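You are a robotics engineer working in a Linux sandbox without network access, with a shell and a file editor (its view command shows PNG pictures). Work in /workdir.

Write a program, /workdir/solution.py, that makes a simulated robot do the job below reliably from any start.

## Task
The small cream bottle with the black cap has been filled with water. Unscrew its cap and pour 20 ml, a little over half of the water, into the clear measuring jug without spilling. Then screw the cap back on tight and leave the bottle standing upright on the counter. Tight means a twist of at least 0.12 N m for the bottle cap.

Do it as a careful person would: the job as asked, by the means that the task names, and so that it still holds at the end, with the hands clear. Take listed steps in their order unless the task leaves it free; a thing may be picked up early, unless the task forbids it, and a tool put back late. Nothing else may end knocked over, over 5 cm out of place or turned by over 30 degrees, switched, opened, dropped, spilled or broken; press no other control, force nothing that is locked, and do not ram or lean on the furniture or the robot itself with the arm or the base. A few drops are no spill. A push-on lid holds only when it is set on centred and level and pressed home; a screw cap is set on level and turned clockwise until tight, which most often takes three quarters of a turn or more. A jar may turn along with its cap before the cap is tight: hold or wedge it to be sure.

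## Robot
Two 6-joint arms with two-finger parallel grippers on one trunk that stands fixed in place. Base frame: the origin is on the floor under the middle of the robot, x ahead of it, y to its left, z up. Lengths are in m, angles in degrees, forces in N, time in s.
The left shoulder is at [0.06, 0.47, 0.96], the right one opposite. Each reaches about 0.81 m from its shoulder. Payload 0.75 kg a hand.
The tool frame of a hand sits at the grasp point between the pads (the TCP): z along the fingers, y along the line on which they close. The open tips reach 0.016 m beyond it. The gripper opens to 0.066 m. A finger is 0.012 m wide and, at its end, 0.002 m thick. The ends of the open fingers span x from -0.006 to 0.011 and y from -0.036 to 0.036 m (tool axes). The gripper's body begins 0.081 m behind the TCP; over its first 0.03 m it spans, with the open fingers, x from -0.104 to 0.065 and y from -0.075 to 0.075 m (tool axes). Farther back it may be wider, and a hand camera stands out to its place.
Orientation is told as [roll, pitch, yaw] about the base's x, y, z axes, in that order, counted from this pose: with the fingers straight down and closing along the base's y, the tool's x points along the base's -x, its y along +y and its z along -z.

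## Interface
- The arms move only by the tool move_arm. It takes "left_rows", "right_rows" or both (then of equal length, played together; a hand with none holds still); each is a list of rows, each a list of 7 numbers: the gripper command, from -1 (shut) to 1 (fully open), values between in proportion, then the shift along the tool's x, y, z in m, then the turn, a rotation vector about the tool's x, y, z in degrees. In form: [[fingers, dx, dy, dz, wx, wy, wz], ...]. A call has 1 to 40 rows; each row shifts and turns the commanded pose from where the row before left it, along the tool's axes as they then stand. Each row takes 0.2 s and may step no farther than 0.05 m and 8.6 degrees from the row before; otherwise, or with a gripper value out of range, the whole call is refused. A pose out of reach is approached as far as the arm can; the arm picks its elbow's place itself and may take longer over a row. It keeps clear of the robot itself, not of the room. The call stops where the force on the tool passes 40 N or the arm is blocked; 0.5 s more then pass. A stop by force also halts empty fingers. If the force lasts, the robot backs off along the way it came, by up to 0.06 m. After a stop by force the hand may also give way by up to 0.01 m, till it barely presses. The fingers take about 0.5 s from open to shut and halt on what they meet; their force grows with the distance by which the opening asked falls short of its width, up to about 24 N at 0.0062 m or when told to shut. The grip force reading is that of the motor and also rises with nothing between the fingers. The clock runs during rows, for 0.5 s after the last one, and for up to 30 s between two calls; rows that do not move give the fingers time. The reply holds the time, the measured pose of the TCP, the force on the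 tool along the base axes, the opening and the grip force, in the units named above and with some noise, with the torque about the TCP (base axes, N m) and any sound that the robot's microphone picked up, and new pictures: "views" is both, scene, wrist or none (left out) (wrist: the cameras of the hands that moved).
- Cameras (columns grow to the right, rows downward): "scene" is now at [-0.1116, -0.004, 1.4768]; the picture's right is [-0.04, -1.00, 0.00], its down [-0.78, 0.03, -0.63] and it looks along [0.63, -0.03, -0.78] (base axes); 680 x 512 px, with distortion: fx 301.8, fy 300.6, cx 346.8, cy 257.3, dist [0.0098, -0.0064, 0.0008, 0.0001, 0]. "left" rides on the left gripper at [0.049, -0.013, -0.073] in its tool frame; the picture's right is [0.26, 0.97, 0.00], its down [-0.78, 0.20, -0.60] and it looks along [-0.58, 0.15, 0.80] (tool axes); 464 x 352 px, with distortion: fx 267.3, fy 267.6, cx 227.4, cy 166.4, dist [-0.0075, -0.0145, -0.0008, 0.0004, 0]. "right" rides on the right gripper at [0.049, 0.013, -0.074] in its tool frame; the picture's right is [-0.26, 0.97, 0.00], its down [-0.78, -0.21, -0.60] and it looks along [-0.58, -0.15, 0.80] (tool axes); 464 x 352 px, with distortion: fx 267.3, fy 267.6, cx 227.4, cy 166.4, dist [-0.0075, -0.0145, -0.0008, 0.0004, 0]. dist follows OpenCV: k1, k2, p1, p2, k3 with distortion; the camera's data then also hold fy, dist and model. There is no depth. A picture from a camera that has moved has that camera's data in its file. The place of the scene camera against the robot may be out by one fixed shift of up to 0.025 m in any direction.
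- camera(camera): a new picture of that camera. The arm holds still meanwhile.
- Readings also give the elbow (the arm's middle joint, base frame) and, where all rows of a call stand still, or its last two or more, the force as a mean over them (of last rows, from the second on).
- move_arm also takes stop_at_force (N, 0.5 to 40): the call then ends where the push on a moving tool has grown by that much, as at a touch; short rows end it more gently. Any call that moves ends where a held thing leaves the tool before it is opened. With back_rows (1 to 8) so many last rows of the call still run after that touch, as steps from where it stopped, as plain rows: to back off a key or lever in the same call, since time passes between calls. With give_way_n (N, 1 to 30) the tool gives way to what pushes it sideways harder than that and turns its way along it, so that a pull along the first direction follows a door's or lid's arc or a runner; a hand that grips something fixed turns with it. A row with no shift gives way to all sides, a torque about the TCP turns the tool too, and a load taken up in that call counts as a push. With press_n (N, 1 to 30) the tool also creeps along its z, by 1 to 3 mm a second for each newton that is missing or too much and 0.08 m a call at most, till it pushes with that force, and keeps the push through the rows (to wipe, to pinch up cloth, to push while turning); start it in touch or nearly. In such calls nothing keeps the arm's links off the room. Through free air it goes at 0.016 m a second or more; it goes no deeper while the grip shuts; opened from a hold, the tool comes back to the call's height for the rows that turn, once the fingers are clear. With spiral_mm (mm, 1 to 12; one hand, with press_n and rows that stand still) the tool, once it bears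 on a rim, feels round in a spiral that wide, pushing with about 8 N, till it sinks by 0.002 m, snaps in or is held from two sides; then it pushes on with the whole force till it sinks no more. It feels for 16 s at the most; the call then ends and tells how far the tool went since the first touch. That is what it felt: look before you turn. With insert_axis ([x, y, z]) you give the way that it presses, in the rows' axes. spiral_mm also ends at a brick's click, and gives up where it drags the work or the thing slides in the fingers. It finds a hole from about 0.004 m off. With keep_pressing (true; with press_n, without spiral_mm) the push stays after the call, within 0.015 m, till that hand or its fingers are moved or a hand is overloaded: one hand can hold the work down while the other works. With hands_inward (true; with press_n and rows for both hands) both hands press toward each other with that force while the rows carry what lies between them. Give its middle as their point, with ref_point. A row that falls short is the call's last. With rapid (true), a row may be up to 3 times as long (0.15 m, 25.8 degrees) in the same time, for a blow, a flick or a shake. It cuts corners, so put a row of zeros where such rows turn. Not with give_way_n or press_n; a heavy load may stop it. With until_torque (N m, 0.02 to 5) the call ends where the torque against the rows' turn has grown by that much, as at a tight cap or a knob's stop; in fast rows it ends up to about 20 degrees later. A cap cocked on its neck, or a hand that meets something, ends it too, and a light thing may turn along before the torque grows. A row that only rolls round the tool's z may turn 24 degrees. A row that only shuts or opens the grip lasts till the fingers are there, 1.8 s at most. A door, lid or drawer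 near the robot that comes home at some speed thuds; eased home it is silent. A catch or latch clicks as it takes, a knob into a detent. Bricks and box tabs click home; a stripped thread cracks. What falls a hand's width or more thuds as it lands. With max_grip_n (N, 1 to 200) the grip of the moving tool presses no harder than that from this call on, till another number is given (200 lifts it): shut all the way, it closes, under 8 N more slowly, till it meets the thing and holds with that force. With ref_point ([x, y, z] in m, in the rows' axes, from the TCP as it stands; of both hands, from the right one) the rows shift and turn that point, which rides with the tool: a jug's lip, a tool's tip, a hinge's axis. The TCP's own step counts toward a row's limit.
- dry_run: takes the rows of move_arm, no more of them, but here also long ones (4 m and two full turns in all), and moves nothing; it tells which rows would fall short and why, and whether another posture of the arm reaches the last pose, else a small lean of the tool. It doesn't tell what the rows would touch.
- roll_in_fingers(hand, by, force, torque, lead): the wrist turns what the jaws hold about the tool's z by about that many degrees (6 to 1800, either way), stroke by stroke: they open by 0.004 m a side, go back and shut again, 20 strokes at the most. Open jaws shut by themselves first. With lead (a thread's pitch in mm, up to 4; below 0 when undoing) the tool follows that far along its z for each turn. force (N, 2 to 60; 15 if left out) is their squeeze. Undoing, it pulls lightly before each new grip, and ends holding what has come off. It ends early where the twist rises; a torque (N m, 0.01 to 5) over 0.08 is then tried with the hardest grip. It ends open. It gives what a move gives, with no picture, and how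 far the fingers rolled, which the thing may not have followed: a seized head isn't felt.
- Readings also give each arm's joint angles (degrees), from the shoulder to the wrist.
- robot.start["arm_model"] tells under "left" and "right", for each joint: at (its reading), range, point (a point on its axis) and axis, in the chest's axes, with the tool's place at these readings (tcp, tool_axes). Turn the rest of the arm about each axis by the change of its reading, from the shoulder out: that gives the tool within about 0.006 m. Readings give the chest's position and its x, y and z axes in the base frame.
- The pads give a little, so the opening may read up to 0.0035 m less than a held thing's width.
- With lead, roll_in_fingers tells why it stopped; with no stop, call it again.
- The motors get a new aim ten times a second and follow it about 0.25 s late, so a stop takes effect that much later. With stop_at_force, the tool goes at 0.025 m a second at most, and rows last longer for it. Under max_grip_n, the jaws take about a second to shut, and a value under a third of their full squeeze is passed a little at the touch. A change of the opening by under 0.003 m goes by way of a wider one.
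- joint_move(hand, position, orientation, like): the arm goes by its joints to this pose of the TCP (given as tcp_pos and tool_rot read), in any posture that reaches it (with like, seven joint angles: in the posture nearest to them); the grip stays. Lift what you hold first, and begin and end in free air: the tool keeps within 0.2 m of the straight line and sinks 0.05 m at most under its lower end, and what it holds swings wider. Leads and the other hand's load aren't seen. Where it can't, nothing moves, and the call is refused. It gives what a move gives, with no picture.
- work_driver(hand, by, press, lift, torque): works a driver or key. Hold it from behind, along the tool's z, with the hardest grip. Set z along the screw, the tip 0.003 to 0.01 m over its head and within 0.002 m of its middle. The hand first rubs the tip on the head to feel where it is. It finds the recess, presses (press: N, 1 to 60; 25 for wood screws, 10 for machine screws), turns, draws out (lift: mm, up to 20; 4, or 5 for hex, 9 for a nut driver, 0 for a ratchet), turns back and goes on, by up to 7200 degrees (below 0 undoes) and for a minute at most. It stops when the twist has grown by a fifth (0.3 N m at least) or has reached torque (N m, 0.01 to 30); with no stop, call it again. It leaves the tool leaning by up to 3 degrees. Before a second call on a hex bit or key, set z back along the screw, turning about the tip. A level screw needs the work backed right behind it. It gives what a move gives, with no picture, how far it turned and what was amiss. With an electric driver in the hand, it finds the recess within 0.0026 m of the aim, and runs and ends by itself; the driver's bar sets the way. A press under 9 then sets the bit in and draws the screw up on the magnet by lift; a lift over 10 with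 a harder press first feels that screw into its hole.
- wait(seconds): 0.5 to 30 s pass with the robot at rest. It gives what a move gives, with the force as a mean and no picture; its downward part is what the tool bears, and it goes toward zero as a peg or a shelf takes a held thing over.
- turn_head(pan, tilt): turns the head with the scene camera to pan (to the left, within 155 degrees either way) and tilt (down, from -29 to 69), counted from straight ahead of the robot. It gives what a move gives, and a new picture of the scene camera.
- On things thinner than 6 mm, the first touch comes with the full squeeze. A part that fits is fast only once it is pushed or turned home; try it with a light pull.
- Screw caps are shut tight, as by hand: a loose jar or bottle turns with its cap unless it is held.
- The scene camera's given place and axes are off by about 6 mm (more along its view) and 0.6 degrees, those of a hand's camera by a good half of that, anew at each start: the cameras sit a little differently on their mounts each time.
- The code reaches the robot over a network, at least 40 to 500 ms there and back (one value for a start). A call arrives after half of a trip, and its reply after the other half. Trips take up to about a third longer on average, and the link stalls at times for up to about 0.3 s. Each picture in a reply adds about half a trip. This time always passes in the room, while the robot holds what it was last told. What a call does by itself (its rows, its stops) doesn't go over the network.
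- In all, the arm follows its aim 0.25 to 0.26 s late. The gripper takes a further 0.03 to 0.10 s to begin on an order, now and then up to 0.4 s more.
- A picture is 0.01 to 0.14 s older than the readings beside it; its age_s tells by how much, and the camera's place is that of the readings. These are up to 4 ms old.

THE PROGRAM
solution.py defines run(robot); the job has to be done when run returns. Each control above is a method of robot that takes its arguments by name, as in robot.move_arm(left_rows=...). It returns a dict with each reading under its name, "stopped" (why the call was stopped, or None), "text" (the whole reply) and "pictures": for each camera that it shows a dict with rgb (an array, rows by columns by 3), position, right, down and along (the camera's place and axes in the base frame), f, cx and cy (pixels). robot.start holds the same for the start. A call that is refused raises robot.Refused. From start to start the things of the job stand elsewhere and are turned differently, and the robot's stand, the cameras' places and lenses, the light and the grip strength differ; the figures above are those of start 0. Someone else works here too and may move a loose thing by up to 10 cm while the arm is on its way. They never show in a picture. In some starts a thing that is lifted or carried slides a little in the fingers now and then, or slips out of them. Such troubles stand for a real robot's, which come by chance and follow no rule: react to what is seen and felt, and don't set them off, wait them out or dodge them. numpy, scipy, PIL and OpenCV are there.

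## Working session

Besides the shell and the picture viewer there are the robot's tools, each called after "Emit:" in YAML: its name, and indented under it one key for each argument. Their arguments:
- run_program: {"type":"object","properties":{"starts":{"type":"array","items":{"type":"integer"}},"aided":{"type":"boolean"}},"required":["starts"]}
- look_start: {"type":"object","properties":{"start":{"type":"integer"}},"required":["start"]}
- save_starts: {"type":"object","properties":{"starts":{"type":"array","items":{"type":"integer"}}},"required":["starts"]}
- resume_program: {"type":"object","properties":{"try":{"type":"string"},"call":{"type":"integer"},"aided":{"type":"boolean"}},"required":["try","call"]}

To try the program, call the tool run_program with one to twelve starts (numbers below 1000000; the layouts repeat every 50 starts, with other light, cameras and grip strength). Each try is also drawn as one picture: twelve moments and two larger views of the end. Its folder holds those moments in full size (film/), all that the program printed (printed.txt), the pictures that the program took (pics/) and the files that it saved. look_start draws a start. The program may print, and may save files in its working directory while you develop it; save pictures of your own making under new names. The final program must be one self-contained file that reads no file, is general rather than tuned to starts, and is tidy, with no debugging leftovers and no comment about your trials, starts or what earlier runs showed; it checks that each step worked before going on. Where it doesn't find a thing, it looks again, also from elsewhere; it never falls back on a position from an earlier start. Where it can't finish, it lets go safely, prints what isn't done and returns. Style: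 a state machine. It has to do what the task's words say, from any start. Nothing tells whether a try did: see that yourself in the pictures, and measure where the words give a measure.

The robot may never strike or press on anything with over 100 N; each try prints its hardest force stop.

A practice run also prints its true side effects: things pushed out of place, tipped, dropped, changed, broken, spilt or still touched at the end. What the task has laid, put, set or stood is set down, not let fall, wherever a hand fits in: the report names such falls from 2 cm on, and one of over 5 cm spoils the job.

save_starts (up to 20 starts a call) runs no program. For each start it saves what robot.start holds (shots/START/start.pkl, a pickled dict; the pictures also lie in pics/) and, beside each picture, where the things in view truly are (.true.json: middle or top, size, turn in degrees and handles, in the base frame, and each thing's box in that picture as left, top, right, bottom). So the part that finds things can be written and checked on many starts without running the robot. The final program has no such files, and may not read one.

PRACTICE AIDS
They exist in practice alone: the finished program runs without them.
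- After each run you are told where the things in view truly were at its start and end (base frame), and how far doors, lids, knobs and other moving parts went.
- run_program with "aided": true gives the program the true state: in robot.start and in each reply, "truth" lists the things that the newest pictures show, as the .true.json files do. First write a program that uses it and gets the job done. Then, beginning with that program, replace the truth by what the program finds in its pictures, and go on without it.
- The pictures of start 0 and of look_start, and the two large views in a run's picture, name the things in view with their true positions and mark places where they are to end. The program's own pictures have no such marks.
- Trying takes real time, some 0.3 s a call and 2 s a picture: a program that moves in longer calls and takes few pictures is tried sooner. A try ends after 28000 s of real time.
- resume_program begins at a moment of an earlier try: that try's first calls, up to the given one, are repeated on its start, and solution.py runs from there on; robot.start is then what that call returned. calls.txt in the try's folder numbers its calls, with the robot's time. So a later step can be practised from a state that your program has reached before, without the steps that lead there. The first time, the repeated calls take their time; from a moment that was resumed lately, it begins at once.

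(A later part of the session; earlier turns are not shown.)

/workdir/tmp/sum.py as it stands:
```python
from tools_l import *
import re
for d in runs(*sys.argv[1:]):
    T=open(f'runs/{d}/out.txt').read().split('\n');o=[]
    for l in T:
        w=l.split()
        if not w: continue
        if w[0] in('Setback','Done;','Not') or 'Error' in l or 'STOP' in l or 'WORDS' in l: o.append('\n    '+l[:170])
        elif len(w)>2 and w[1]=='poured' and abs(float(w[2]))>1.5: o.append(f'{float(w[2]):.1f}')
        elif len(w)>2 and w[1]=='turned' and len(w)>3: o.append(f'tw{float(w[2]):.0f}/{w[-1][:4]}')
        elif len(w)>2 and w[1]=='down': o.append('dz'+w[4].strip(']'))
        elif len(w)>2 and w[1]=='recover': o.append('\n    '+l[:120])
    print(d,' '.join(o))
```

Emit:
run_program:
  starts: [27,28,29,53,54,55,56,57,59,61,62,64]
  aided: true

```text
start 27: the program ran to its end; ended at 619 s after 272 calls; force stops 0; side effects: none; picture: runs/028_start27/film.png
truly, at the start (base frame, m): shower gel bottle middle [0.504, 0.249, 0.845], turned 142.0 degrees; measuring jug middle [0.419, -0.157, 0.872], turned 24.0 degrees; bottle cap middle [0.504, 0.249, 0.886], turned 142.0 degrees
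truly, at the end (base frame, m): shower gel bottle middle [0.513, 0.169, 0.845], turned 128.0 degrees; measuring jug middle [0.419, -0.157, 0.872], turned 24.0 degrees
truly, parts that move: towel ring turns from 0 (shut) to 100 (open) degrees: 0 at the start, 0 to 0 on the way, 0 at the end

start 28: the program ran to its end; ended at 484 s after 271 calls; force stops 0; side effects: none; picture: runs/028_start28/film.png
truly, at the start (base frame, m): shower gel bottle middle [0.508, 0.092, 0.845], turned -67.0 degrees; measuring jug middle [0.46, -0.133, 0.872], turned -114.0 degrees; bottle cap middle [0.508, 0.092, 0.886], turned -67.0 degrees
truly, at the end (base frame, m): shower gel bottle middle [0.475, 0.124, 0.845], turned 118.0 degrees; measuring jug middle [0.46, -0.133, 0.872], turned -114.0 degrees; cleaning cloth middle [0.736, -0.296, 0.818]

start 29: the program ran to its end; ended at 682 s after 316 calls; force stops 0; side effects: gel tipped; picture: runs/028_start29/film.png
truly, at the start (base frame, m): shower gel bottle middle [0.446, 0.226, 0.845], turned -101.0 degrees; measuring jug middle [0.363, -0.162, 0.872], turned -107.0 degrees; bottle cap middle [0.446, 0.226, 0.886], turned -101.0 degrees
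truly, at the end (base frame, m): shower gel bottle middle [0.493, 0.284, 0.816], turned 151.0 degrees; measuring jug middle [0.363, -0.162, 0.872], turned -107.0 degrees; bottle cap middle [0.512, 0.32, 0.815], turned -29.0 degrees
truly, parts that move: towel ring turns from 0 (shut) to 100 (open) degrees: 0 at the start, 0 to 0 on the way, 0 at the end

start 53: the program ran to its end; ended at 535 s after 289 calls; force stops 0; side effects: none; picture: runs/028_start53/film.png
truly, at the start (base frame, m): shower gel bottle middle [0.477, 0.129, 0.845], turned -114.0 degrees; measuring jug middle [0.36, -0.007, 0.872], turned 134.0 degrees; bottle cap middle [0.477, 0.129, 0.886], turned -114.0 degrees
truly, at the end (base frame, m): shower gel bottle middle [0.501, 0.164, 0.845], turned 115.0 degrees; measuring jug middle [0.36, -0.007, 0.872], turned 134.0 degrees; cleaning cloth middle [0.686, -0.245, 0.818]; round tray middle [0.692, -0.245, 0.815], turned -90.0 degrees
truly, parts that move: basin stopper slides from 0 (shut) to 13 (open) mm: 13 at the start, 13 to 13 on the way, 13 at the end

start 54: the program ran to its end; ended at 557 s after 283 calls; force stops 0; side effects: none; picture: runs/028_start54/film.png
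truly, at the start (base frame, m): shower gel bottle middle [0.418, 0.109, 0.845], turned 123.0 degrees; measuring jug middle [0.406, -0.043, 0.872], turned 109.0 degrees; bottle cap middle [0.418, 0.109, 0.886], turned 123.0 degrees
truly, at the end (base frame, m): shower gel bottle middle [0.427, 0.158, 0.845], turned 134.0 degrees; measuring jug middle [0.406, -0.043, 0.872], turned 109.0 degrees; bottle cap middle [0.427, 0.158, 0.886], turned 29.0 degrees; cleaning cloth middle [0.686, -0.245, 0.818]

start 55: the program ran to its end; ended at 770 s after 370 calls; force stops 0; side effects: none; picture: runs/028_start55/film.png
truly, at the start (base frame, m): shower gel bottle middle [0.496, 0.012, 0.845], turned -160.0 degrees; measuring jug middle [0.509, -0.359, 0.872], turned 88.0 degrees; bottle cap middle [0.496, 0.012, 0.886], turned -160.0 degrees
truly, at the end (base frame, m): shower gel bottle middle [0.455, 0.097, 0.845], turned 128.0 degrees; measuring jug middle [0.509, -0.359, 0.872], turned 88.0 degrees; cleaning cloth middle [0.736, -0.396, 0.818]; round tray middle [0.742, -0.395, 0.815], turned -90.0 degrees

start 56: the program ran to its end; ended at 491 s after 273 calls; force stops 0; side effects: none; picture: runs/028_start56/film.png
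truly, at the start (base frame, m): shower gel bottle middle [0.328, 0.206, 0.845], turned -133.0 degrees; measuring jug middle [0.414, 0.003, 0.872], turned 154.0 degrees; bottle cap middle [0.328, 0.206, 0.886], turned -133.0 degrees
truly, at the end (base frame, m): shower gel bottle middle [0.328, 0.197, 0.845], turned 119.0 degrees; measuring jug middle [0.414, 0.003, 0.872], turned 154.0 degrees; bottle cap middle [0.328, 0.197, 0.886], turned 12.0 degrees; cleaning cloth middle [0.686, -0.245, 0.818]; round tray middle [0.692, -0.245, 0.815], turned -90.0 degrees

start 57: the program ran to its end; ended at 470 s after 254 calls; force stops 0; side effects: none; picture: runs/028_start57/film.png
truly, at the start (base frame, m): shower gel bottle middle [0.363, 0.174, 0.845], turned 95.0 degrees; measuring jug middle [0.285, -0.038, 0.872], turned 127.0 degrees; bottle cap middle [0.363, 0.174, 0.886], turned 95.0 degrees
truly, at the end (base frame, m): shower gel bottle middle [0.357, 0.174, 0.845], turned 119.0 degrees; measuring jug middle [0.285, -0.038, 0.872], turned 127.0 degrees; bottle cap middle [0.357, 0.174, 0.886], turned 8.0 degrees

start 59: the program ran to its end; ended at 480 s after 244 calls; force stops 0; side effects: none; picture: runs/028_start59/film.png
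truly, at the start (base frame, m): shower gel bottle middle [0.324, 0.138, 0.845], turned 108.0 degrees; measuring jug middle [0.44, 0.012, 0.872], turned 104.0 degrees; bottle cap middle [0.324, 0.138, 0.886], turned 108.0 degrees
truly, at the end (base frame, m): shower gel bottle middle [0.334, 0.178, 0.845], turned 128.0 degrees; measuring jug middle [0.44, 0.012, 0.872], turned 104.0 degrees; bottle cap middle [0.334, 0.178, 0.886], turned 5.0 degrees

start 61: the program ran to its end; ended at 516 s after 295 calls; force stops 0; side effects: none; picture: runs/028_start61/film.png
truly, at the start (base frame, m): shower gel bottle middle [0.279, 0.017, 0.845], turned 106.0 degrees; measuring jug middle [0.383, -0.063, 0.872], turned -82.0 degrees; bottle cap middle [0.279, 0.017, 0.886], turned 106.0 degrees
truly, at the end (base frame, m): shower gel bottle middle [0.266, 0.097, 0.845], turned 99.0 degrees; measuring jug middle [0.383, -0.063, 0.872], turned -82.0 degrees; cleaning cloth middle [0.686, -0.296, 0.818]; round tray middle [0.692, -0.295, 0.815], turned -90.0 degrees
truly, parts that move: towel ring turns from 0 (shut) to 100 (open) degrees: 0 at the start, 0 to 0 on the way, 0 at the end

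start 62: the program ran to its end; ended at 558 s after 307 calls; force stops 0; side effects: none; picture: runs/028_start62/film.png
truly, at the start (base frame, m): shower gel bottle middle [0.433, 0.075, 0.845], turned -89.0 degrees; measuring jug middle [0.287, -0.108, 0.872], turned -37.0 degrees; bottle cap middle [0.433, 0.075, 0.886], turned -89.0 degrees
truly, at the end (base frame, m): shower gel bottle middle [0.421, 0.078, 0.845], turned 114.0 degrees; measuring jug middle [0.287, -0.108, 0.872], turned -37.0 degrees; cleaning cloth middle [0.636, -0.295, 0.818]; round tray middle [0.642, -0.295, 0.815], turned -90.0 degrees
truly, parts that move: basin stopper slides from 0 (shut) to 13 (open) mm: 13 at the start, 13 to 13 on the way, 13 at the end

start 64: the program ran to its end; ended at 428 s after 245 calls; force stops 0; side effects: none; picture: runs/028_start64/film.png
truly, at the start (base frame, m): shower gel bottle middle [0.308, 0.28, 0.845], turned 27.0 degrees; measuring jug middle [0.44, 0.013, 0.872], turned -94.0 degrees; bottle cap middle [0.308, 0.28, 0.886], turned 27.0 degrees
truly, at the end (base frame, m): shower gel bottle middle [0.312, 0.274, 0.845], turned 123.0 degrees; measuring jug middle [0.44, 0.013, 0.872], turned -93.0 degrees; bottle cap middle [0.312, 0.274, 0.886], turned 15.0 degrees; cleaning cloth middle [0.686, -0.245, 0.818]; round tray middle [0.692, -0.245, 0.815], turned -90.0 degrees
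```

```bash
cd /workdir && ./py tmp/sum.py 028; grep -h "entered" runs/028*/out.txt | awk '{printf "%s ",$3}'
```

```text
028_start27 3.0 8.2 17.4 18.4 19.8 tw-38/0.32 dz-0.1 
    Done; poured 21.0 ml.
028_start28 5.3 11.5 17.2 19.5 tw-42/0.34 dz1.200 
    Done; poured 20.0 ml.
028_start29 4.9 13.8 15.7 19.8 tw-41/0.37 dz2.0 
    Setback in put_down: the cap is not where it should be. 
    251 recover False False t 534.9 ([0.461 0.229 0.877] 2 139) 
    Setback in survey: the bottle was not found. 
    266 recover False False t 571.5 ([0.493 0.284 0.816] 90 151) 
    Setback in survey: the bottle was not found. 
    281 recover False False t 606.1 ([0.493 0.284 0.816] 90 151) 
    Setback in survey: the bottle was not found. 
    296 recover False False t 640.1 ([0.493 0.284 0.816] 90 151) 
    Setback in survey: the bottle was not found. 
    311 recover False False t 673.8 ([0.493 0.284 0.816] 90 151) 
    Not done: standing the bottle on the counter.
028_start53 2.7 9.4 16.2 18.6 20.3 tw-45/0.30 dz-0.900 
    Done; poured 21.7 ml.
028_start54 5.7 12.3 17.2 19.9 tw-38/0.24 dz-3.7 
    Done; poured 19.8 ml.
028_start55 
    Setback in pour: the jug was not found. 
    156 recover True True t 310.1 ([0.277 0.188 1.084] 3 150) 5.1 11.7 17.2 
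    Setback in pour: the jug was not found. 
    206 recover True True t 460.8 ([0.276 0.188 1.081] 3 150) 17.6 21.2 tw-30/0.40 dz-1.100 
    Done; poured 21.0 ml.
028_start56 
    Setback in pour: the jug was not found. 
    109 recover True True t 190.9 ([0.281 0.189 1.086] 3 152) 3.0 9.9 16.1 18.8 20.1 tw-41/0.40 dz-1.6 
    Done; poured 20.8 ml.
028_start57 3.7 8.6 16.9 19.4 20.3 tw-42/0.29 dz-2.7 
    Done; poured 20.5 ml.
028_start59 7.0 15.5 18.9 20.0 tw-29/0.33 dz-1.3 
    Done; poured 20.1 ml.
028_start61 6.6 14.2 18.1 19.8 tw-43/0.36 dz-4.2 
    Done; poured 20.1 ml.
028_start62 2.0 7.5 15.7 18.5 20.4 tw-42/0.39 dz-0.4 
    Done; poured 21.0 ml.
028_start64 2.2 7.3 14.7 18.1 19.8 tw-41/0.33 dz0.5 
    Done; poured 20.8 ml.
8.4 5.4 10.2 9.9 1.5 9.2 9.5 8.6 7.6 8.2 7.9 7.3 8.8 
```

```bash
cd /workdir; ls; wc -l src/*.py; cat src/a_geometry.py src/b_arm.py
```

```text
__pycache__
dev.py
exp.py
full.py
pics
py
runs
shots
solution.py
spill.py
src
start0
tmp
tools_l.py
tools_m.py
  106 src/a_geometry.py
  203 src/b_arm.py
  183 src/c_view.py
  142 src/d_shapes.py
  104 src/e_counter.py
  536 src/g_job.py
 1274 total
from collections import Counter

import cv2
import numpy as np
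from scipy.ndimage import gaussian_filter1d, map_coordinates
from scipy.optimize import minimize
from scipy.spatial.transform import Rotation

X, Y, Z = np.eye(3)
FINGERS_DOWN = np.diag([-1.0, 1.0, -1.0])


def unit(v):
    return v / np.linalg.norm(v, axis=-1, keepdims=True)


def turn(vector):
    """Rotation matrix of a rotation vector in degrees."""
    return cv2.Rodrigues(np.radians(np.asarray(vector, float)))[0]


def turn_vector(matrix):
    return Rotation.from_matrix(matrix).as_rotvec(degrees=True)


def angle_between(a, b):
    return np.degrees(np.arctan2(np.linalg.norm(np.cross(a, b)), np.dot(a, b)))


def swing(a, b):
    """The shortest rotation that takes direction a to direction b."""
    axis = np.cross(a, b)
    size = np.linalg.norm(axis)
    return turn(axis / size * angle_between(a, b)) if size > 1e-9 else np.eye(3)


class Pose:
    """A rigid transform; `@` applies it to another pose or to points."""

    def __init__(self, p=(0, 0, 0), R=np.eye(3)):
        self.p, self.R = np.array(p, float), np.array(R, float)

    def __matmul__(self, other):
        if isinstance(other, Pose):
            return Pose(self.p + self.R @ other.p, self.R @ other.R)
        return np.asarray(other) @ self.R.T + self.p

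    @property
    def inv(self):
        return Pose(-self.R.T @ self.p, self.R.T)

    @property
    def axis(self):
        return self.R[:, 2]

    def shifted(self, by):
        return Pose(self.p + by, self.R)

    def toward(self, other, part):
        spin = turn_vector(self.R.T @ other.R)
        return Pose(self.p + part * (other.p - self.p), self.R @ turn(part * spin))


class Kinematics:
    """Forward and inverse kinematics of one arm, from the robot's own arm model."""

    JOINTS = [0, 1, 3, 4, 5, 6]

    def __init__(self, model, chest):
        def pick(key):
            return np.array(model[key], float)[self.JOINTS]

        self.zero, self.limits = pick("at"), pick("range")
        self.points, self.axes = chest @ pick("point"), unit(pick("axis") @ chest.R.T)
        tool_axes = Rotation.from_matrix(np.array(model["tool_axes"]).T).as_matrix()
        self.tool = chest @ Pose(model["tcp"], tool_axes)
        self.shoulder = self.points[1]
        self.clockwise = np.sign(self.axes[5] @ self.tool.axis)

    def solve(self, joints):
        """The tool's pose and the Jacobian (m and rad per rad) at these joint angles."""
        chain, points, axes = Pose(), [], []
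        for point, axis, angle in zip(self.points, self.axes, joints - self.zero):
            points.append(chain @ point)
            axes.append(chain.R @ axis)
            R = turn(axis * angle)
            chain = chain @ Pose(point - R @ point, R)
        tool = chain @ self.tool
        return tool, np.hstack([np.cross(axes, tool.p - np.array(points)), axes]).T

    def forward(self, joints):
        return self.solve(joints)[0]

    def inverse(self, pose, seed):
        """Joint angles near the seed that give this pose, or None if it is out of reach."""
        joints = np.array(seed, float)
        weight = np.array([1, 1, 1, 0.2, 0.2, 0.2])
        for _ in range(60):
            tool, jacobian = self.solve(joints)
            error = weight * np.r_[pose.p - tool.p, np.radians(turn_vector(pose.R @ tool.R.T))]
            if np.linalg.norm(error) < 2e-5:
                break
            J = weight[:, None] * jacobian
            step = np.degrees(np.linalg.solve(J.T @ J + 2e-5 * np.eye(6), J.T @ error))
            joints = np.clip(joints + step * min(1, 20 / np.abs(step).max()), *self.limits.T)
        return joints if np.linalg.norm(error) < 1e-3 else None


class Setback(Exception):
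    """A step did not work."""


class Arm:
    """One arm: keeps track of the commanded pose and turns goals into rows."""

    # How readily each joint is used for a fine correction (degrees).
    NIMBLE = np.array([2.0, 0.25, 0.6, 2.0, 2.0, 4.0])
    # Friction is greater upward than downward, so a joint rests a little off its band's middle.
    EASE = np.array([0.0, 0.25, 0.1, 0.0, 0.0, 0.0])

    def __init__(self, job, side):
        self.job, self.side = job, side
        start = job.reading
        chest = Pose(start["chest position"], np.array(start["chest axes"]).T)
        self.kin = Kinematics(start["arm_model"][side], chest)
        self.aim = self.pose
        self.grip, self.mount_share = 1.0, 0.4
        self.sag = np.array([0.0, -0.4, 0.0, 0.0, 0.0, 0.0])
        self.given_mount = self.mount = self.pose.inv @ View(start["pictures"][side]).pose

    def read(self, name):
        return np.array(self.job.reading[f"{self.side}_{name}"], float)

    @property
    def pose(self):
        R = Rotation.from_euler("xyz", self.read("tool_rot"), degrees=True).as_matrix()
        return Pose(self.read("tcp_pos"), R @ FINGERS_DOWN)

    @property
    def joints(self):
        return self.read("joint angles")[Kinematics.JOINTS]

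    @property
    def twist(self):
        """How far the last joint has rolled the tool clockwise."""
        return self.kin.clockwise * self.joints[5]

    @property
    def gap(self):
        return float(self.read("finger_gap"))

    @property
    def holds(self):
        return self.grip == -1 and self.gap > 0.012

    def look(self):
        """A new picture of the hand's camera, placed in the tool frame."""
        view = View(self.job.call("camera", camera=self.side)["pictures"][self.side], self.mount)
        for finger in finger_solids(self.gap):
            view.hide(finger)
        return view

    def calibrate(self):
        """Find where the hand's camera really sits; the fingers have to be open and empty."""
        mount, share = calibrate_mount(self.look().picture, self.given_mount, self.gap)
        if share > self.mount_share:
            self.mount, self.mount_share = mount, share

    def facing(self, point, lean, yaw=0.0):
        """A tool pose that leans out from straight down, turned by yaw out of the arm's own plane."""
        out = point - self.kin.shoulder
        heading = np.degrees(np.arctan2(out[1], out[0])) + yaw
        return Pose(point, turn(heading * Z) @ turn(-lean * Y) @ FINGERS_DOWN)

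    def reaches(self, pose):
        """Whether the arm takes this pose without being stretched out."""
        return np.linalg.norm(pose.p - 0.2 * pose.axis - self.kin.shoulder) < 0.58 and self.posture(pose) is not None

    def near(self, pose):
        """The joint angles for a pose near the present one."""
        joints = self.kin.inverse(pose, self.joints)
        if joints is None:
            raise Setback(f"a pose is out of the {self.side} arm's reach")
        return joints

    def posture(self, pose):
        """The elbow-up joint angles for a pose, with the forearm near its plane, or None."""
        wrist = pose.p - 0.2 * pose.axis - self.kin.shoulder
        heading = np.degrees(np.arctan2(wrist[1], wrist[0]))
        plain = self.facing(pose.p, angle_between(pose.axis, -Z))
        roll = turn_vector(plain.R.T @ pose.R)[2]
        sign = self.kin.axes[0, 2]
        lean = angle_between(pose.axis, -Z)
        for seed_roll in (roll, -roll):
            joints = self.kin.inverse(pose, [sign * heading, 10, 90, 0, 80 - 1.2 * lean, -sign * seed_roll])
            if joints is not None and abs(joints[3]) < 80:
                return joints
        return None

    def play(self, poses, **options):
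        rows, before = [], self.near(self.pose)
        for pose in poses:
            step = self.aim.inv @ pose
            rows.append([self.grip, *step.p.tolist(), *turn_vector(step.R).tolist()])
            self.aim = pose
        for i in range(0, len(rows), 40):
            reply = self.job.call("move_arm", **{self.side + "_rows": rows[i:i + 40]}, **options)
            if reply["stopped"]:
                self.aim = self.pose
                if "until_torque" in options and "torque" in reply["stopped"]:
                    return reply
                raise Setback(f"the {self.side} arm was stopped: {reply['stopped']}")
            if "out of reach" in reply["text"]:
                self.jump(self.pose)
                raise Setback(f"the {self.side} arm fell short of its goal")
        self.learn_sag(before)
        return reply

    def jump(self, goal):
        """Go to a pose by the robot's own joint move, which can pass the wrist's straight position."""
        joints = self.posture(goal)
        if joints is None:
            raise Setback(f"a pose is out of the {self.side} arm's reach")
        angles = Rotation.from_matrix(goal.R @ FINGERS_DOWN).as_euler("xyz", degrees=True)
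        reply = self.job.call("joint_move", hand=self.side, position=goal.p.tolist(), orientation=angles.tolist(),
                              like=np.insert(joints, 2, 0).tolist())
        self.aim = self.pose if reply["stopped"] else goal
        if reply["stopped"]:
            raise Setback(f"the {self.side} arm was stopped: {reply['stopped']}")

    def follow(self, path, step, spin, **options):
        """Move along path(0..1), easing in and out, in rows of at most this step and spin."""
        samples = [path(part) for part in np.linspace(0, 1, 13)]
        moves = [a.inv @ b for a, b in zip(samples, samples[1:])]
        need = 12 * max(max(np.linalg.norm(m.p) / step, np.linalg.norm(turn_vector(m.R)) / spin) for m in moves)
        count = int(np.ceil(need)) + (3 if need > 2 else 1)
        speed = np.minimum(np.minimum(np.arange(count), np.arange(count)[::-1]) + 1, 3)
        poses = [path(part) for part in np.cumsum(speed) / speed.sum()]
        return self.play(poses + poses[-1:], **options)

    def line(self, goal, step=0.02, spin=6, **options):
        start = self.aim
        return self.follow(lambda part: start.toward(goal, part), step, spin, **options)

    def sweep(self, goal, step=0.04, spin=7.5, **options):
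        """Go to a far pose by even motion of all joints."""
        first, last = self.near(self.aim), self.posture(goal)
        if last is None:
            raise Setback(f"a pose is out of the {self.side} arm's reach")
        last = last + self.sag
        return self.follow(lambda part: self.kin.forward(first + part * (last - first)), step, spin, **options)

    @property
    def friction(self):
        """By how many degrees each joint trails its command."""
        stretch = np.linalg.norm((self.pose.p - self.kin.shoulder)[:2])
        return np.array([0.14, np.interp(stretch, [0.33, 0.6], [0.85, 1.2]), 0.42, 0.14, 0.18, 0.15])

    def learn_sag(self, before):
        """Update the steady part of the gap between command and joint, after a free move."""
        now, aimed = (self.kin.inverse(pose, self.joints) for pose in (self.pose, self.aim))
        if now is not None and aimed is not None:
            lead, moved, friction = aimed - now, now - before, self.friction
            self.sag = np.where(np.abs(moved) > 0.3, lead - np.sign(moved) * friction,
                                np.clip(self.sag, lead - friction, lead + friction))

    def nudge(self, goal, fine=False):
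        """One correction toward a near goal, leading each joint by its friction."""
        now = self.near(self.pose)
        if fine:
            tool, jacobian = self.kin.solve(now)
            weight = 1 / np.r_[[0.0005] * 3, [np.radians(0.8)] * 3]
            J = weight[:, None] * jacobian * np.radians(self.NIMBLE)
            error = weight * np.r_[goal.p - tool.p, np.radians(turn_vector(goal.R @ tool.R.T))]
            change = self.NIMBLE * np.linalg.solve(J.T @ J + np.eye(6), J.T @ error)
        else:
            change = self.near(goal) - now
        moving = np.abs(change) > [0.03, 0.2, 0.12, 0.08, 0.08, 0.3]
        self.line(self.kin.forward(now + self.sag + moving * (change + np.sign(change) * self.friction)), 0.01)

    def rest(self):
        """Command the pose that the arm has, so that it does not creep."""
        self.line(self.kin.forward(self.near(self.pose) + self.sag + self.EASE))

    def settle(self, goal, within=0.001, tries=8):
        """Bring the measured pose to a near goal."""
        for _ in range(tries):
            miss = self.pose.inv @ goal
            off, askew = np.linalg.norm(miss.p), np.linalg.norm(turn_vector(miss.R))
            if off < within and askew < 1.2:
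                break
            self.nudge(goal, fine=off < 0.003 and askew < 1.2)
        self.rest()

    def go(self, goal, within=0.002, step=0.015):
        """Move in a straight line to a goal for the measured pose."""
        if np.linalg.norm(goal.p - self.pose.p) > 0.02:
            self.line(self.kin.forward(self.near(goal) + self.sag), step)
        self.settle(goal, within)

    def roll_to(self, twist, spin=16, advance=0.0, **options):
        """Turn the last joint, and advance along the tool meanwhile."""
        start, by = self.aim, twist - self.kin.clockwise * self.near(self.aim)[5]
        return self.follow(lambda part: start @ Pose(part * advance * Z, turn(part * by * Z)), 0.01, spin, **options)

    def fingers(self, opening, **options):
        """Set the opening in m; 0 grips with the full force."""
        self.grip = min(1.0, 2 * opening / 0.066 - 1)
        return self.play([self.aim] * 2, **options)
```

```bash
cd /workdir; cat src/g_job.py | head -420
```

```text
WANTED_ML = 20.0
ML_PER_M = 1e6 * np.pi * BORE ** 2
ML_PER_DEGREE = 1.65
BRIM_TILT, FIRST_TILT, TILT_STEP, LAST_TILT = 62.0, 79.0, 4.5, 105.0
TIGHT_TWIST = 0.27
STROKE = 165
HAND_OVER = np.array([0.285, 0.185, 1.125])
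SIDE_BY_SIDE = 50
BODY_GRIP = np.array([0, 0, -0.053])
POUR_HEIGHT = 1.045
HEAD_POSES = [(0, 50), (-25, 52), (20, 52), (-10, 64), (0, 38), (-45, 45), (40, 45)]


class Job:
    def __init__(self, robot):
        self.robot, self.reading = robot, dict(robot.start)
        self.left, self.right = Arm(self, "left"), Arm(self, "right")
        self.jug = self.bottle = self.style = self.full = None
        self.head_error, self.hand_error = 0.0, np.zeros(3)
        self.stage, self.tilt, self.level = "shut", FIRST_TILT - TILT_STEP, 0.061
        self.pour_done, self.standing, self.tries = False, True, Counter()

    def call(self, name, **arguments):
        try:
            reply = getattr(self.robot, name)(**arguments)
        except self.robot.Refused as refusal:
            raise Setback(f"{name} was refused: {refusal}") from refusal
        self.reading.update(reply)
        return reply

    def scene(self, pan, tilt):
        view = View(self.call("turn_head", pan=pan, tilt=tilt)["pictures"]["scene"])
        view.pose = view.pose.shifted(self.head_error * Z)
        return view

    def park_left(self):
        self.left.sweep(self.left.facing(self.left.kin.shoulder + [0.22, 0, 0.19], 0))

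    def right_parking(self):
        return self.right.facing(self.right.kin.shoulder + [0.42, 0, 0.17], 88)

    def locate_jug(self, head_poses=HEAD_POSES):
        """Look for the jug; the known size of its foot also tells the head camera's true height."""
        for pan, tilt in head_poses:
            view = self.scene(pan, tilt)
            found = find_jug(view)
            if found:
                foot = view.pose.p + (found[0] - view.pose.p) * JUG_FOOT / found[1]
                self.head_error += COUNTER - foot[2]
                self.jug = np.r_[foot[:2], COUNTER]
                self.note("jug", self.jug, self.head_error)
                return True
        self.note("no jug")
        return False

    def cap_grasp(self, cap, lean, yaw):
        """The left tool's pose for gripping a cap that stands at this pose."""
        plain = self.left.facing(cap @ [0, 0, -0.0075], lean, yaw)
        return Pose(plain.p, swing(Z, cap.axis) @ plain.R) @ Pose([0, 0, -0.009])

    def choose_style(self, cap):
        """The lean and yaw that reach the cap with least ado, and keep the fingers off the jug."""
        fingers = np.vstack([*finger_solids(0.05), [(0.065, 0, -0.081), (0.03, 0.075, -0.081), (0.03, -0.075, -0.081)]])
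        styles = []
        for lean in (0, 20, 30, 40, 50):
            for yaw in (0, -20, 20, -40, 40, -60, 60)[:5 if lean else 7]:
                points = self.cap_grasp(cap, lean, yaw) @ fingers
                low = points[points[:, 2] < COUNTER + JUG_HEIGHT + 0.02]
                room = np.linalg.norm((low - self.jug)[:, :2], axis=1).min()
                styles.append((lean + abs(yaw) / 5 + 1500 * max(0, 0.135 - room), lean, yaw))
        for _, lean, yaw in sorted(styles):
            grasp = self.cap_grasp(cap, lean, yaw)
            if self.left.reaches(grasp) and self.left.reaches(grasp.shifted(0.06 * Z)):
                return lean, yaw
        raise Setback("the bottle is out of reach")

    def high_over(self, grasp):
        """A pose of the left hand from which the bottle clears the jug, as near over the grasp as can be."""
        inward = unit((self.left.kin.shoulder - grasp.p) * [1, 1, 0])
        for pull in np.arange(0, 0.2, 0.02):
            pose = grasp.shifted(0.18 * Z + pull * inward)
            if self.left.reaches(pose):
                break
        return pose

    def see_cap(self, cap, reach, least=0.55):
        """Where the left camera sees the shut cap, given where it should be."""
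        view, tool = self.left.look(), self.left.pose
        pose, share = track(view, head_outline, tool.inv @ cap, reach)
        self.note("cap", pose, share)
        if share < least:
            raise Setback("the cap is not where it should be")
        return tool @ pose

    def see_held_cap(self, least=0.3):
        """Note where the cap lies in the left fingers, in which it may slide."""
        tool = self.left.pose
        self.cap_in_hand = tool.inv @ self.see_cap(tool @ self.cap_in_hand, 0.004, least)

    def close_in(self, cap, style, backs, level=False):
        """Bring the open left fingers round the cap, looking at each step; gives the cap's pose."""
        for back in backs:
            self.left.go(self.cap_grasp(cap if level else Pose(cap.p), *style) @ Pose([0, 0, -back]), 0.001 + back / 25)
            cap = self.see_cap(Pose(cap.p), 0.006 + back / 10)
        self.cap_in_hand = self.left.pose.inv @ cap
        return cap

    def grip(self, arm, width):
        arm.fingers(0)
        self.note("gap", arm.gap)
        if not width - 0.006 < arm.gap < width + 0.002:
            arm.fingers(0.05)
            raise Setback(f"the {arm.side} hand missed its grip")

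    def let_go(self, arm, back):
        arm.rest()
        arm.fingers(0.05 if arm is self.left else 0.066)
        arm.line(arm.aim @ Pose([0, 0, -back]), 0.012)

    def prepare(self):
        for arm in (self.left, self.right):
            arm.jump(arm.facing(arm.kin.shoulder + [0.22, 0, 0.19], 0))
            arm.calibrate()
        self.right.jump(self.right_parking())
        self.right.calibrate()
        return "survey"

    def survey(self):
        if not self.locate_jug():
            raise Setback("the jug was not found")
        for pan, tilt in HEAD_POSES:
            found = find_bottles(self.scene(pan, tilt))
            if found and found[0][1] > 0.5:
                self.bottle = Pose(found[0][0])
                self.note("bottle", *found[0])
                return "pick_up"
        raise Setback("the bottle was not found")

    def pick_up(self):
        hand = self.left
        hand.sweep(self.cap_grasp(self.bottle, *self.choose_style(self.bottle)) @ Pose([0.05, 0, -0.11]))
        view = hand.look()
        view.pose = hand.pose @ hand.mount
        fits = [track(view, head_outline, Pose(top), 0.02) for top, _ in find_caps(view, self.bottle.p[2])[:4]
                if np.linalg.norm(top - self.bottle.p) < 0.16]
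        self.note("fits", fits)
        cap, share = max(fits, key=lambda fit: fit[1], default=(None, 0))
        if share < 0.7:
            raise Setback("the bottle is no longer where it was")
        self.locate_jug(HEAD_POSES[:1])
        self.style = self.choose_style(Pose(cap.p))
        self.note("style", self.style)
        hand.fingers(0.05)
        self.bottle = self.close_in(Pose(cap.p), self.style, (0.07, 0.03, 0))
        self.grip(hand, 0.024)
        self.standing = False
        hand.line(hand.aim.shifted(0.05 * Z), 0.01)
        self.see_held_cap(0.55)
        hand.sweep(self.high_over(self.cap_grasp(Pose(self.bottle.p), *self.style)), 0.025)
        return "carry"

    def carry(self):
        goal = self.cap_grasp(Pose(HAND_OVER), self.style[0], -SIDE_BY_SIDE)
        self.left.sweep(goal, 0.025)
        self.left.settle(goal, 0.003)
        self.see_held_cap()
        return "hand_over"

    def hand_over(self):
        """Take the body with the right hand, so that its camera looks through the gap in the label."""
        left, right = self.left, self.right
        link = Pose()

        def bottle():
            return link @ left.pose @ self.cap_in_hand

        def body_grasp(back):
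            plain = right.facing(bottle() @ BODY_GRIP, 90)
            return Pose(plain.p, swing(Z, bottle().axis) @ plain.R) @ Pose([0, 0, -back])

        shape = behind(shut_outline, BODY, *(self.cap_in_hand.inv @ finger for finger in finger_solids(left.gap)))
        right.sweep(body_grasp(0.12))
        for back, reach in ((0.12, 0.04), (0.085, 0.005), (0.05, 0.003)):
            right.go(body_grasp(back), 0.003)
            pose, share = track(right.look(), shape, right.pose.inv @ bottle(), reach, 4)
            if share > 0.55:
                link = right.pose @ pose @ (left.pose @ self.cap_in_hand).inv
            elif back == 0.12:
                raise Setback("the right camera does not see the cap")
            self.note("side", pose, share)
        upright = self.style[0] == 0
        if upright:
            looks = []
            for twist in (135, 45, -45, -135):
                left.roll_to(twist)
                looks.append((right.look(), right.pose.inv @ bottle()))
            view, pose = looks[-1]
            twist = (left.twist + find_window(looks) - bearing(pose, view.pose.p) + 180) % 360 - 180
            self.note("window", twist)
            left.roll_to(np.clip(twist, -170, 170))
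        right.go(body_grasp(0), 0.0015, 0.01)
        self.bottle_in_hand = right.pose.inv @ bottle()
        self.grip(right, 0.031)
        self.cap = left.pose @ self.cap_in_hand
        self.let_go(left, 0.035)
        return "regrip" if not upright else "unscrew" if self.stage == "shut" else "tighten"

    def regrip(self):
        """Take the cap from straight above, so that the left hand can turn the bottle."""
        self.style = (0, -SIDE_BY_SIDE)
        self.left.sweep(self.cap_grasp(Pose(self.cap.p), *self.style) @ Pose([0, 0, -0.04]), 0.02)
        self.close_in(Pose(self.cap.p), self.style, (0.04, 0.02, 0), level=True)
        self.grip(self.left, 0.024)
        self.let_go(self.right, 0.12)
        self.see_held_cap()
        return "hand_over"

    def centre_on_cap(self, backs):
        self.left.roll_to(0)
        self.cap = self.close_in(Pose(self.cap.p), (0, 0), backs, level=True)

    def unscrew(self):
        left = self.left
        self.centre_on_cap((0.03, 0.015, 0, 0))
        self.seat = left.pose
        left.roll_to(STROKE)
        self.grip(left, 0.024)
        left.roll_to(-STROKE, 10, -0.009)
        left.line(left.aim @ Pose([0, 0, -0.015]), 0.004)
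        left.roll_to(0)
        try:
            self.see_neck(self.cap, 0.008)
        except Setback:
            left.go(self.seat)
            raise
        self.stage = "open"
        left.line(left.aim @ Pose([0, 0, -0.025]), 0.01)
        self.see_bottle()
        self.hold, self.held_at = self.right.pose, self.right.pose @ self.bottle_in_hand
        return "set_cap_on" if self.pour_done else "go_to_jug"

    def see_bottle(self):
        """Note where the open bottle lies in the right fingers, in which it may slide; tells if its level shows."""
        view = self.right.look()
        bounds = (0.054, 0.064) if self.full is None else (0.013, min(0.064, self.level + 0.004))
        for reach in (0.012, 0.002):
            pose, share = fit_open_bottle(view, self.bottle_in_hand.p, self.level, reach)
            if share > 0.5:
                self.bottle_in_hand = pose
            level, clearness = find_level(view, self.bottle_in_hand, *bounds)
            if clearness > CLEAR_LEVEL:
                self.level = level
        self.note("level", level * 1000, clearness, pose, share, self.right.gap)
        if share > 0.5 and clearness > CLEAR_LEVEL:
            self.full = self.full or self.level
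            return True
        return False

    def read_level(self):
        """Where glare or the background hides the level, look from other places."""
        right = self.right
        for elsewhere in (self.hold, right.facing(right.pose.p / 2 + self.hold.p / 2, 90), None):
            if self.see_bottle():
                return
            if elsewhere is None:
                raise Setback("the water's level cannot be read")
            right.sweep(elsewhere, 0.025)

    @property
    def poured(self):
        """The water that has left the bottle, in ml."""
        return ML_PER_M * (self.full - self.level) if self.full else 0.0

    def pouring_pose(self):
        """The right tool's pose, still upright, from which the tipped mouth comes over the jug's middle."""
        mouth = np.r_[(self.jug - self.hand_error)[:2], POUR_HEIGHT]
        tipped = turn(-90 * Z) @ self.bottle_in_hand.p * [0, 1, 1]
        for yaw in (0, 20, -20, 40, -40):
            pose = self.right.facing(mouth, 90, yaw)
            for _ in range(3):
                pose = self.right.facing(mouth - pose.R @ tipped, 90, yaw)
            if self.right.reaches(pose) and self.right.posture(pose)[2] < 168:
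                return pose
        raise Setback("the jug is out of reach")

    def go_to_jug(self):
        """Bring the bottle over the jug, and see in one picture how the two lie to each other."""
        left, right = self.left, self.right
        left.sweep(left.facing(HAND_OVER + [-0.03, 0.2, 0.04], 0), 0.025)
        self.locate_jug(HEAD_POSES[:2])
        for aside in ((0, 0, 0.02), (0.03, 0.1, 0.02), (0, 0, 0.12), (0.03, -0.1, 0.02)):
            pose = right.facing(self.pouring_pose().p + aside, 90)
            if right.reaches(pose):
                right.sweep(pose, 0.025)
                self.locate_jug(HEAD_POSES[:2])
                ring = right.pose @ self.bottle_in_hand @ RING.mean(axis=0)
                seen = find_ring(self.scene(*HEAD_POSES[1]), ring)
                if seen is not None:
                    self.hand_error = seen - ring
                    self.note("hand error", self.hand_error * 1000)
                    break
        return "pour"

    def bring_over_jug(self):
        """Follow the jug, which may have been moved, till the bottle is in place beside its middle."""
        for _ in range(4):
            if not self.locate_jug(HEAD_POSES[:3]):
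                self.right.sweep(self.hold, 0.025)
                if not self.locate_jug():
                    raise Setback("the jug was not found")
                self.right.sweep(self.pouring_pose(), 0.025)
                return self.right.settle(self.pouring_pose(), 0.004)
            off = np.linalg.norm(self.pouring_pose().p - self.right.pose.p)
            if off < 0.012:
                return
            if off > 0.04:
                self.right.sweep(self.pouring_pose(), 0.025)
            self.right.go(self.pouring_pose(), 0.004)
        raise Setback("the bottle does not come to rest over the jug")

    def tip(self, tilt):
        """Tip the bottle and right it at once: a short gush doses more evenly than a stream left to run dry."""
        right = self.right
        right.roll_to(-BRIM_TILT, 6)
        down = np.linspace(0, tilt - BRIM_TILT, int((tilt - BRIM_TILT) / 2) + 2)[1:]
        angles = [*down, down[-1], *np.arange(down[-1] - 3, 0, -4), 0]
        right.play([right.aim @ Pose(R=turn(-angle * Z)) for angle in angles])
        self.say(f"tilt {tilt:.1f}")
        right.roll_to(0, 6)
        self.call("wait", seconds=1.5)

    def pour(self):
        """Tip the bottle a little farther each time; in between it stands upright and its level is read."""
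        right, before = self.right, self.poured
        self.read_level()
        self.note("poured", self.poured)
        missing = WANTED_ML - self.poured
        if missing < 0.5:
            self.pour_done = True
            return "come_back"
        if self.tilt > LAST_TILT:
            raise Setback("the water does not run")
        self.bring_over_jug()
        self.tilt += np.clip((0.8 * missing - 0.25 * (self.poured - before)) / ML_PER_DEGREE, 0.2, TILT_STEP)
        self.tip(self.tilt)
        return "pour"

    def see_neck(self, neck, reach):
        """Where the left camera sees the open bottle, as the pose that its cap has when shut."""
        view, tool = self.left.look(), self.left.pose
        if (self.cap_in_hand.inv @ tool.inv @ neck).p[2] < -0.015:
            self.cap_in_hand, share = track(view, cap_outline, self.cap_in_hand, reach / 3, 1.0)
            self.note("own", self.cap_in_hand, share)
        view.hide(self.cap_in_hand @ CAP)
        pose, share = track(view, ring_outline, tool.inv @ neck, reach, 0.3)
        self.note("neck", self.cap_in_hand.inv @ pose, share)
        if share < 0.4:
            raise Setback("the bottle's neck is not where it should be")
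        return tool @ pose

    def come_back(self):
        left, right = self.left, self.right
        right.sweep(self.hold, 0.025)
        self.see_bottle()
        right.go(Pose(self.held_at.p - self.hold.R @ self.bottle_in_hand.p, self.hold.R), 0.001)
        left.sweep(self.seat @ Pose([0, 0, -0.05]), 0.025)
        return "set_cap_on"

    def set_cap_on(self):
        """Line the cap up over the neck and lower it; if it lands on the rim, try a little to one side."""
        left, right, neck = self.left, self.right, self.cap

        def over(lift, aside=(0, 0)):
            return Pose(neck @ [0, 0, lift] - self.seat.R @ (self.cap_in_hand.p - [*aside, 0]), self.seat.R)

        for lift, reach in ((0.045, 0.018), (0.03, 0.006)):
            left.go(over(lift), 0.001)
            neck = self.see_neck(Pose(neck.p, self.cap.R), reach)
        for aside in 0.001 * np.array([(0, 0), (0, 0), (1, 0), (-1, 0), (0, 1), (0, -1)]):
            for reach in (0.006, 0.002):
                left.go(over(0.018), 0.0007)
                neck = self.see_neck(Pose(neck.p, self.cap.R), reach)
            left.go(over(0.015, aside), 0.0005)
            apart = left.pose.p[2] - right.pose.p[2]
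            left.settle(over(0.007, aside), 0.0012, 3)
            self.note("entered", 1000 * (apart - left.pose.p[2] + right.pose.p[2]))
            if left.pose.p[2] - right.pose.p[2] < apart - 0.005:
                break
        else:
            raise Setback("the cap does not go over the neck")
        neck = self.see_neck(neck, 0.002)
        left.settle(over(0.001), 0.002, 2)
        self.cap = self.see_neck(neck, 0.002)
        return "screw_on"

    def screw_on(self):
        """The first, free part of the turn; a twist this early means that the cap sits askew."""
        left = self.left
        left.roll_to(STROKE, 8, 0.004, until_torque=0.15)
        self.note("turned", left.twist)
        if left.twist < STROKE - 20:
            left.roll_to(-30, 10, -0.006)
            raise Setback("the cap jams on the neck")
        self.stage = "loose"
        left.fingers(0.05)
        return "tighten"

    def twist_after(self, by):
        """Roll the left hand on clockwise; gives the twist that it then exerts."""
        self.left.roll_to(self.left.twist + by, 4)
        return -self.left.read("torque") @ self.left.pose.axis

    def tighten(self):
        left = self.left
        self.centre_on_cap((0, 0))
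        left.roll_to(-STROKE)
        free = np.mean([self.twist_after(3) for _ in range(6)])
        self.grip(left, 0.024)
```

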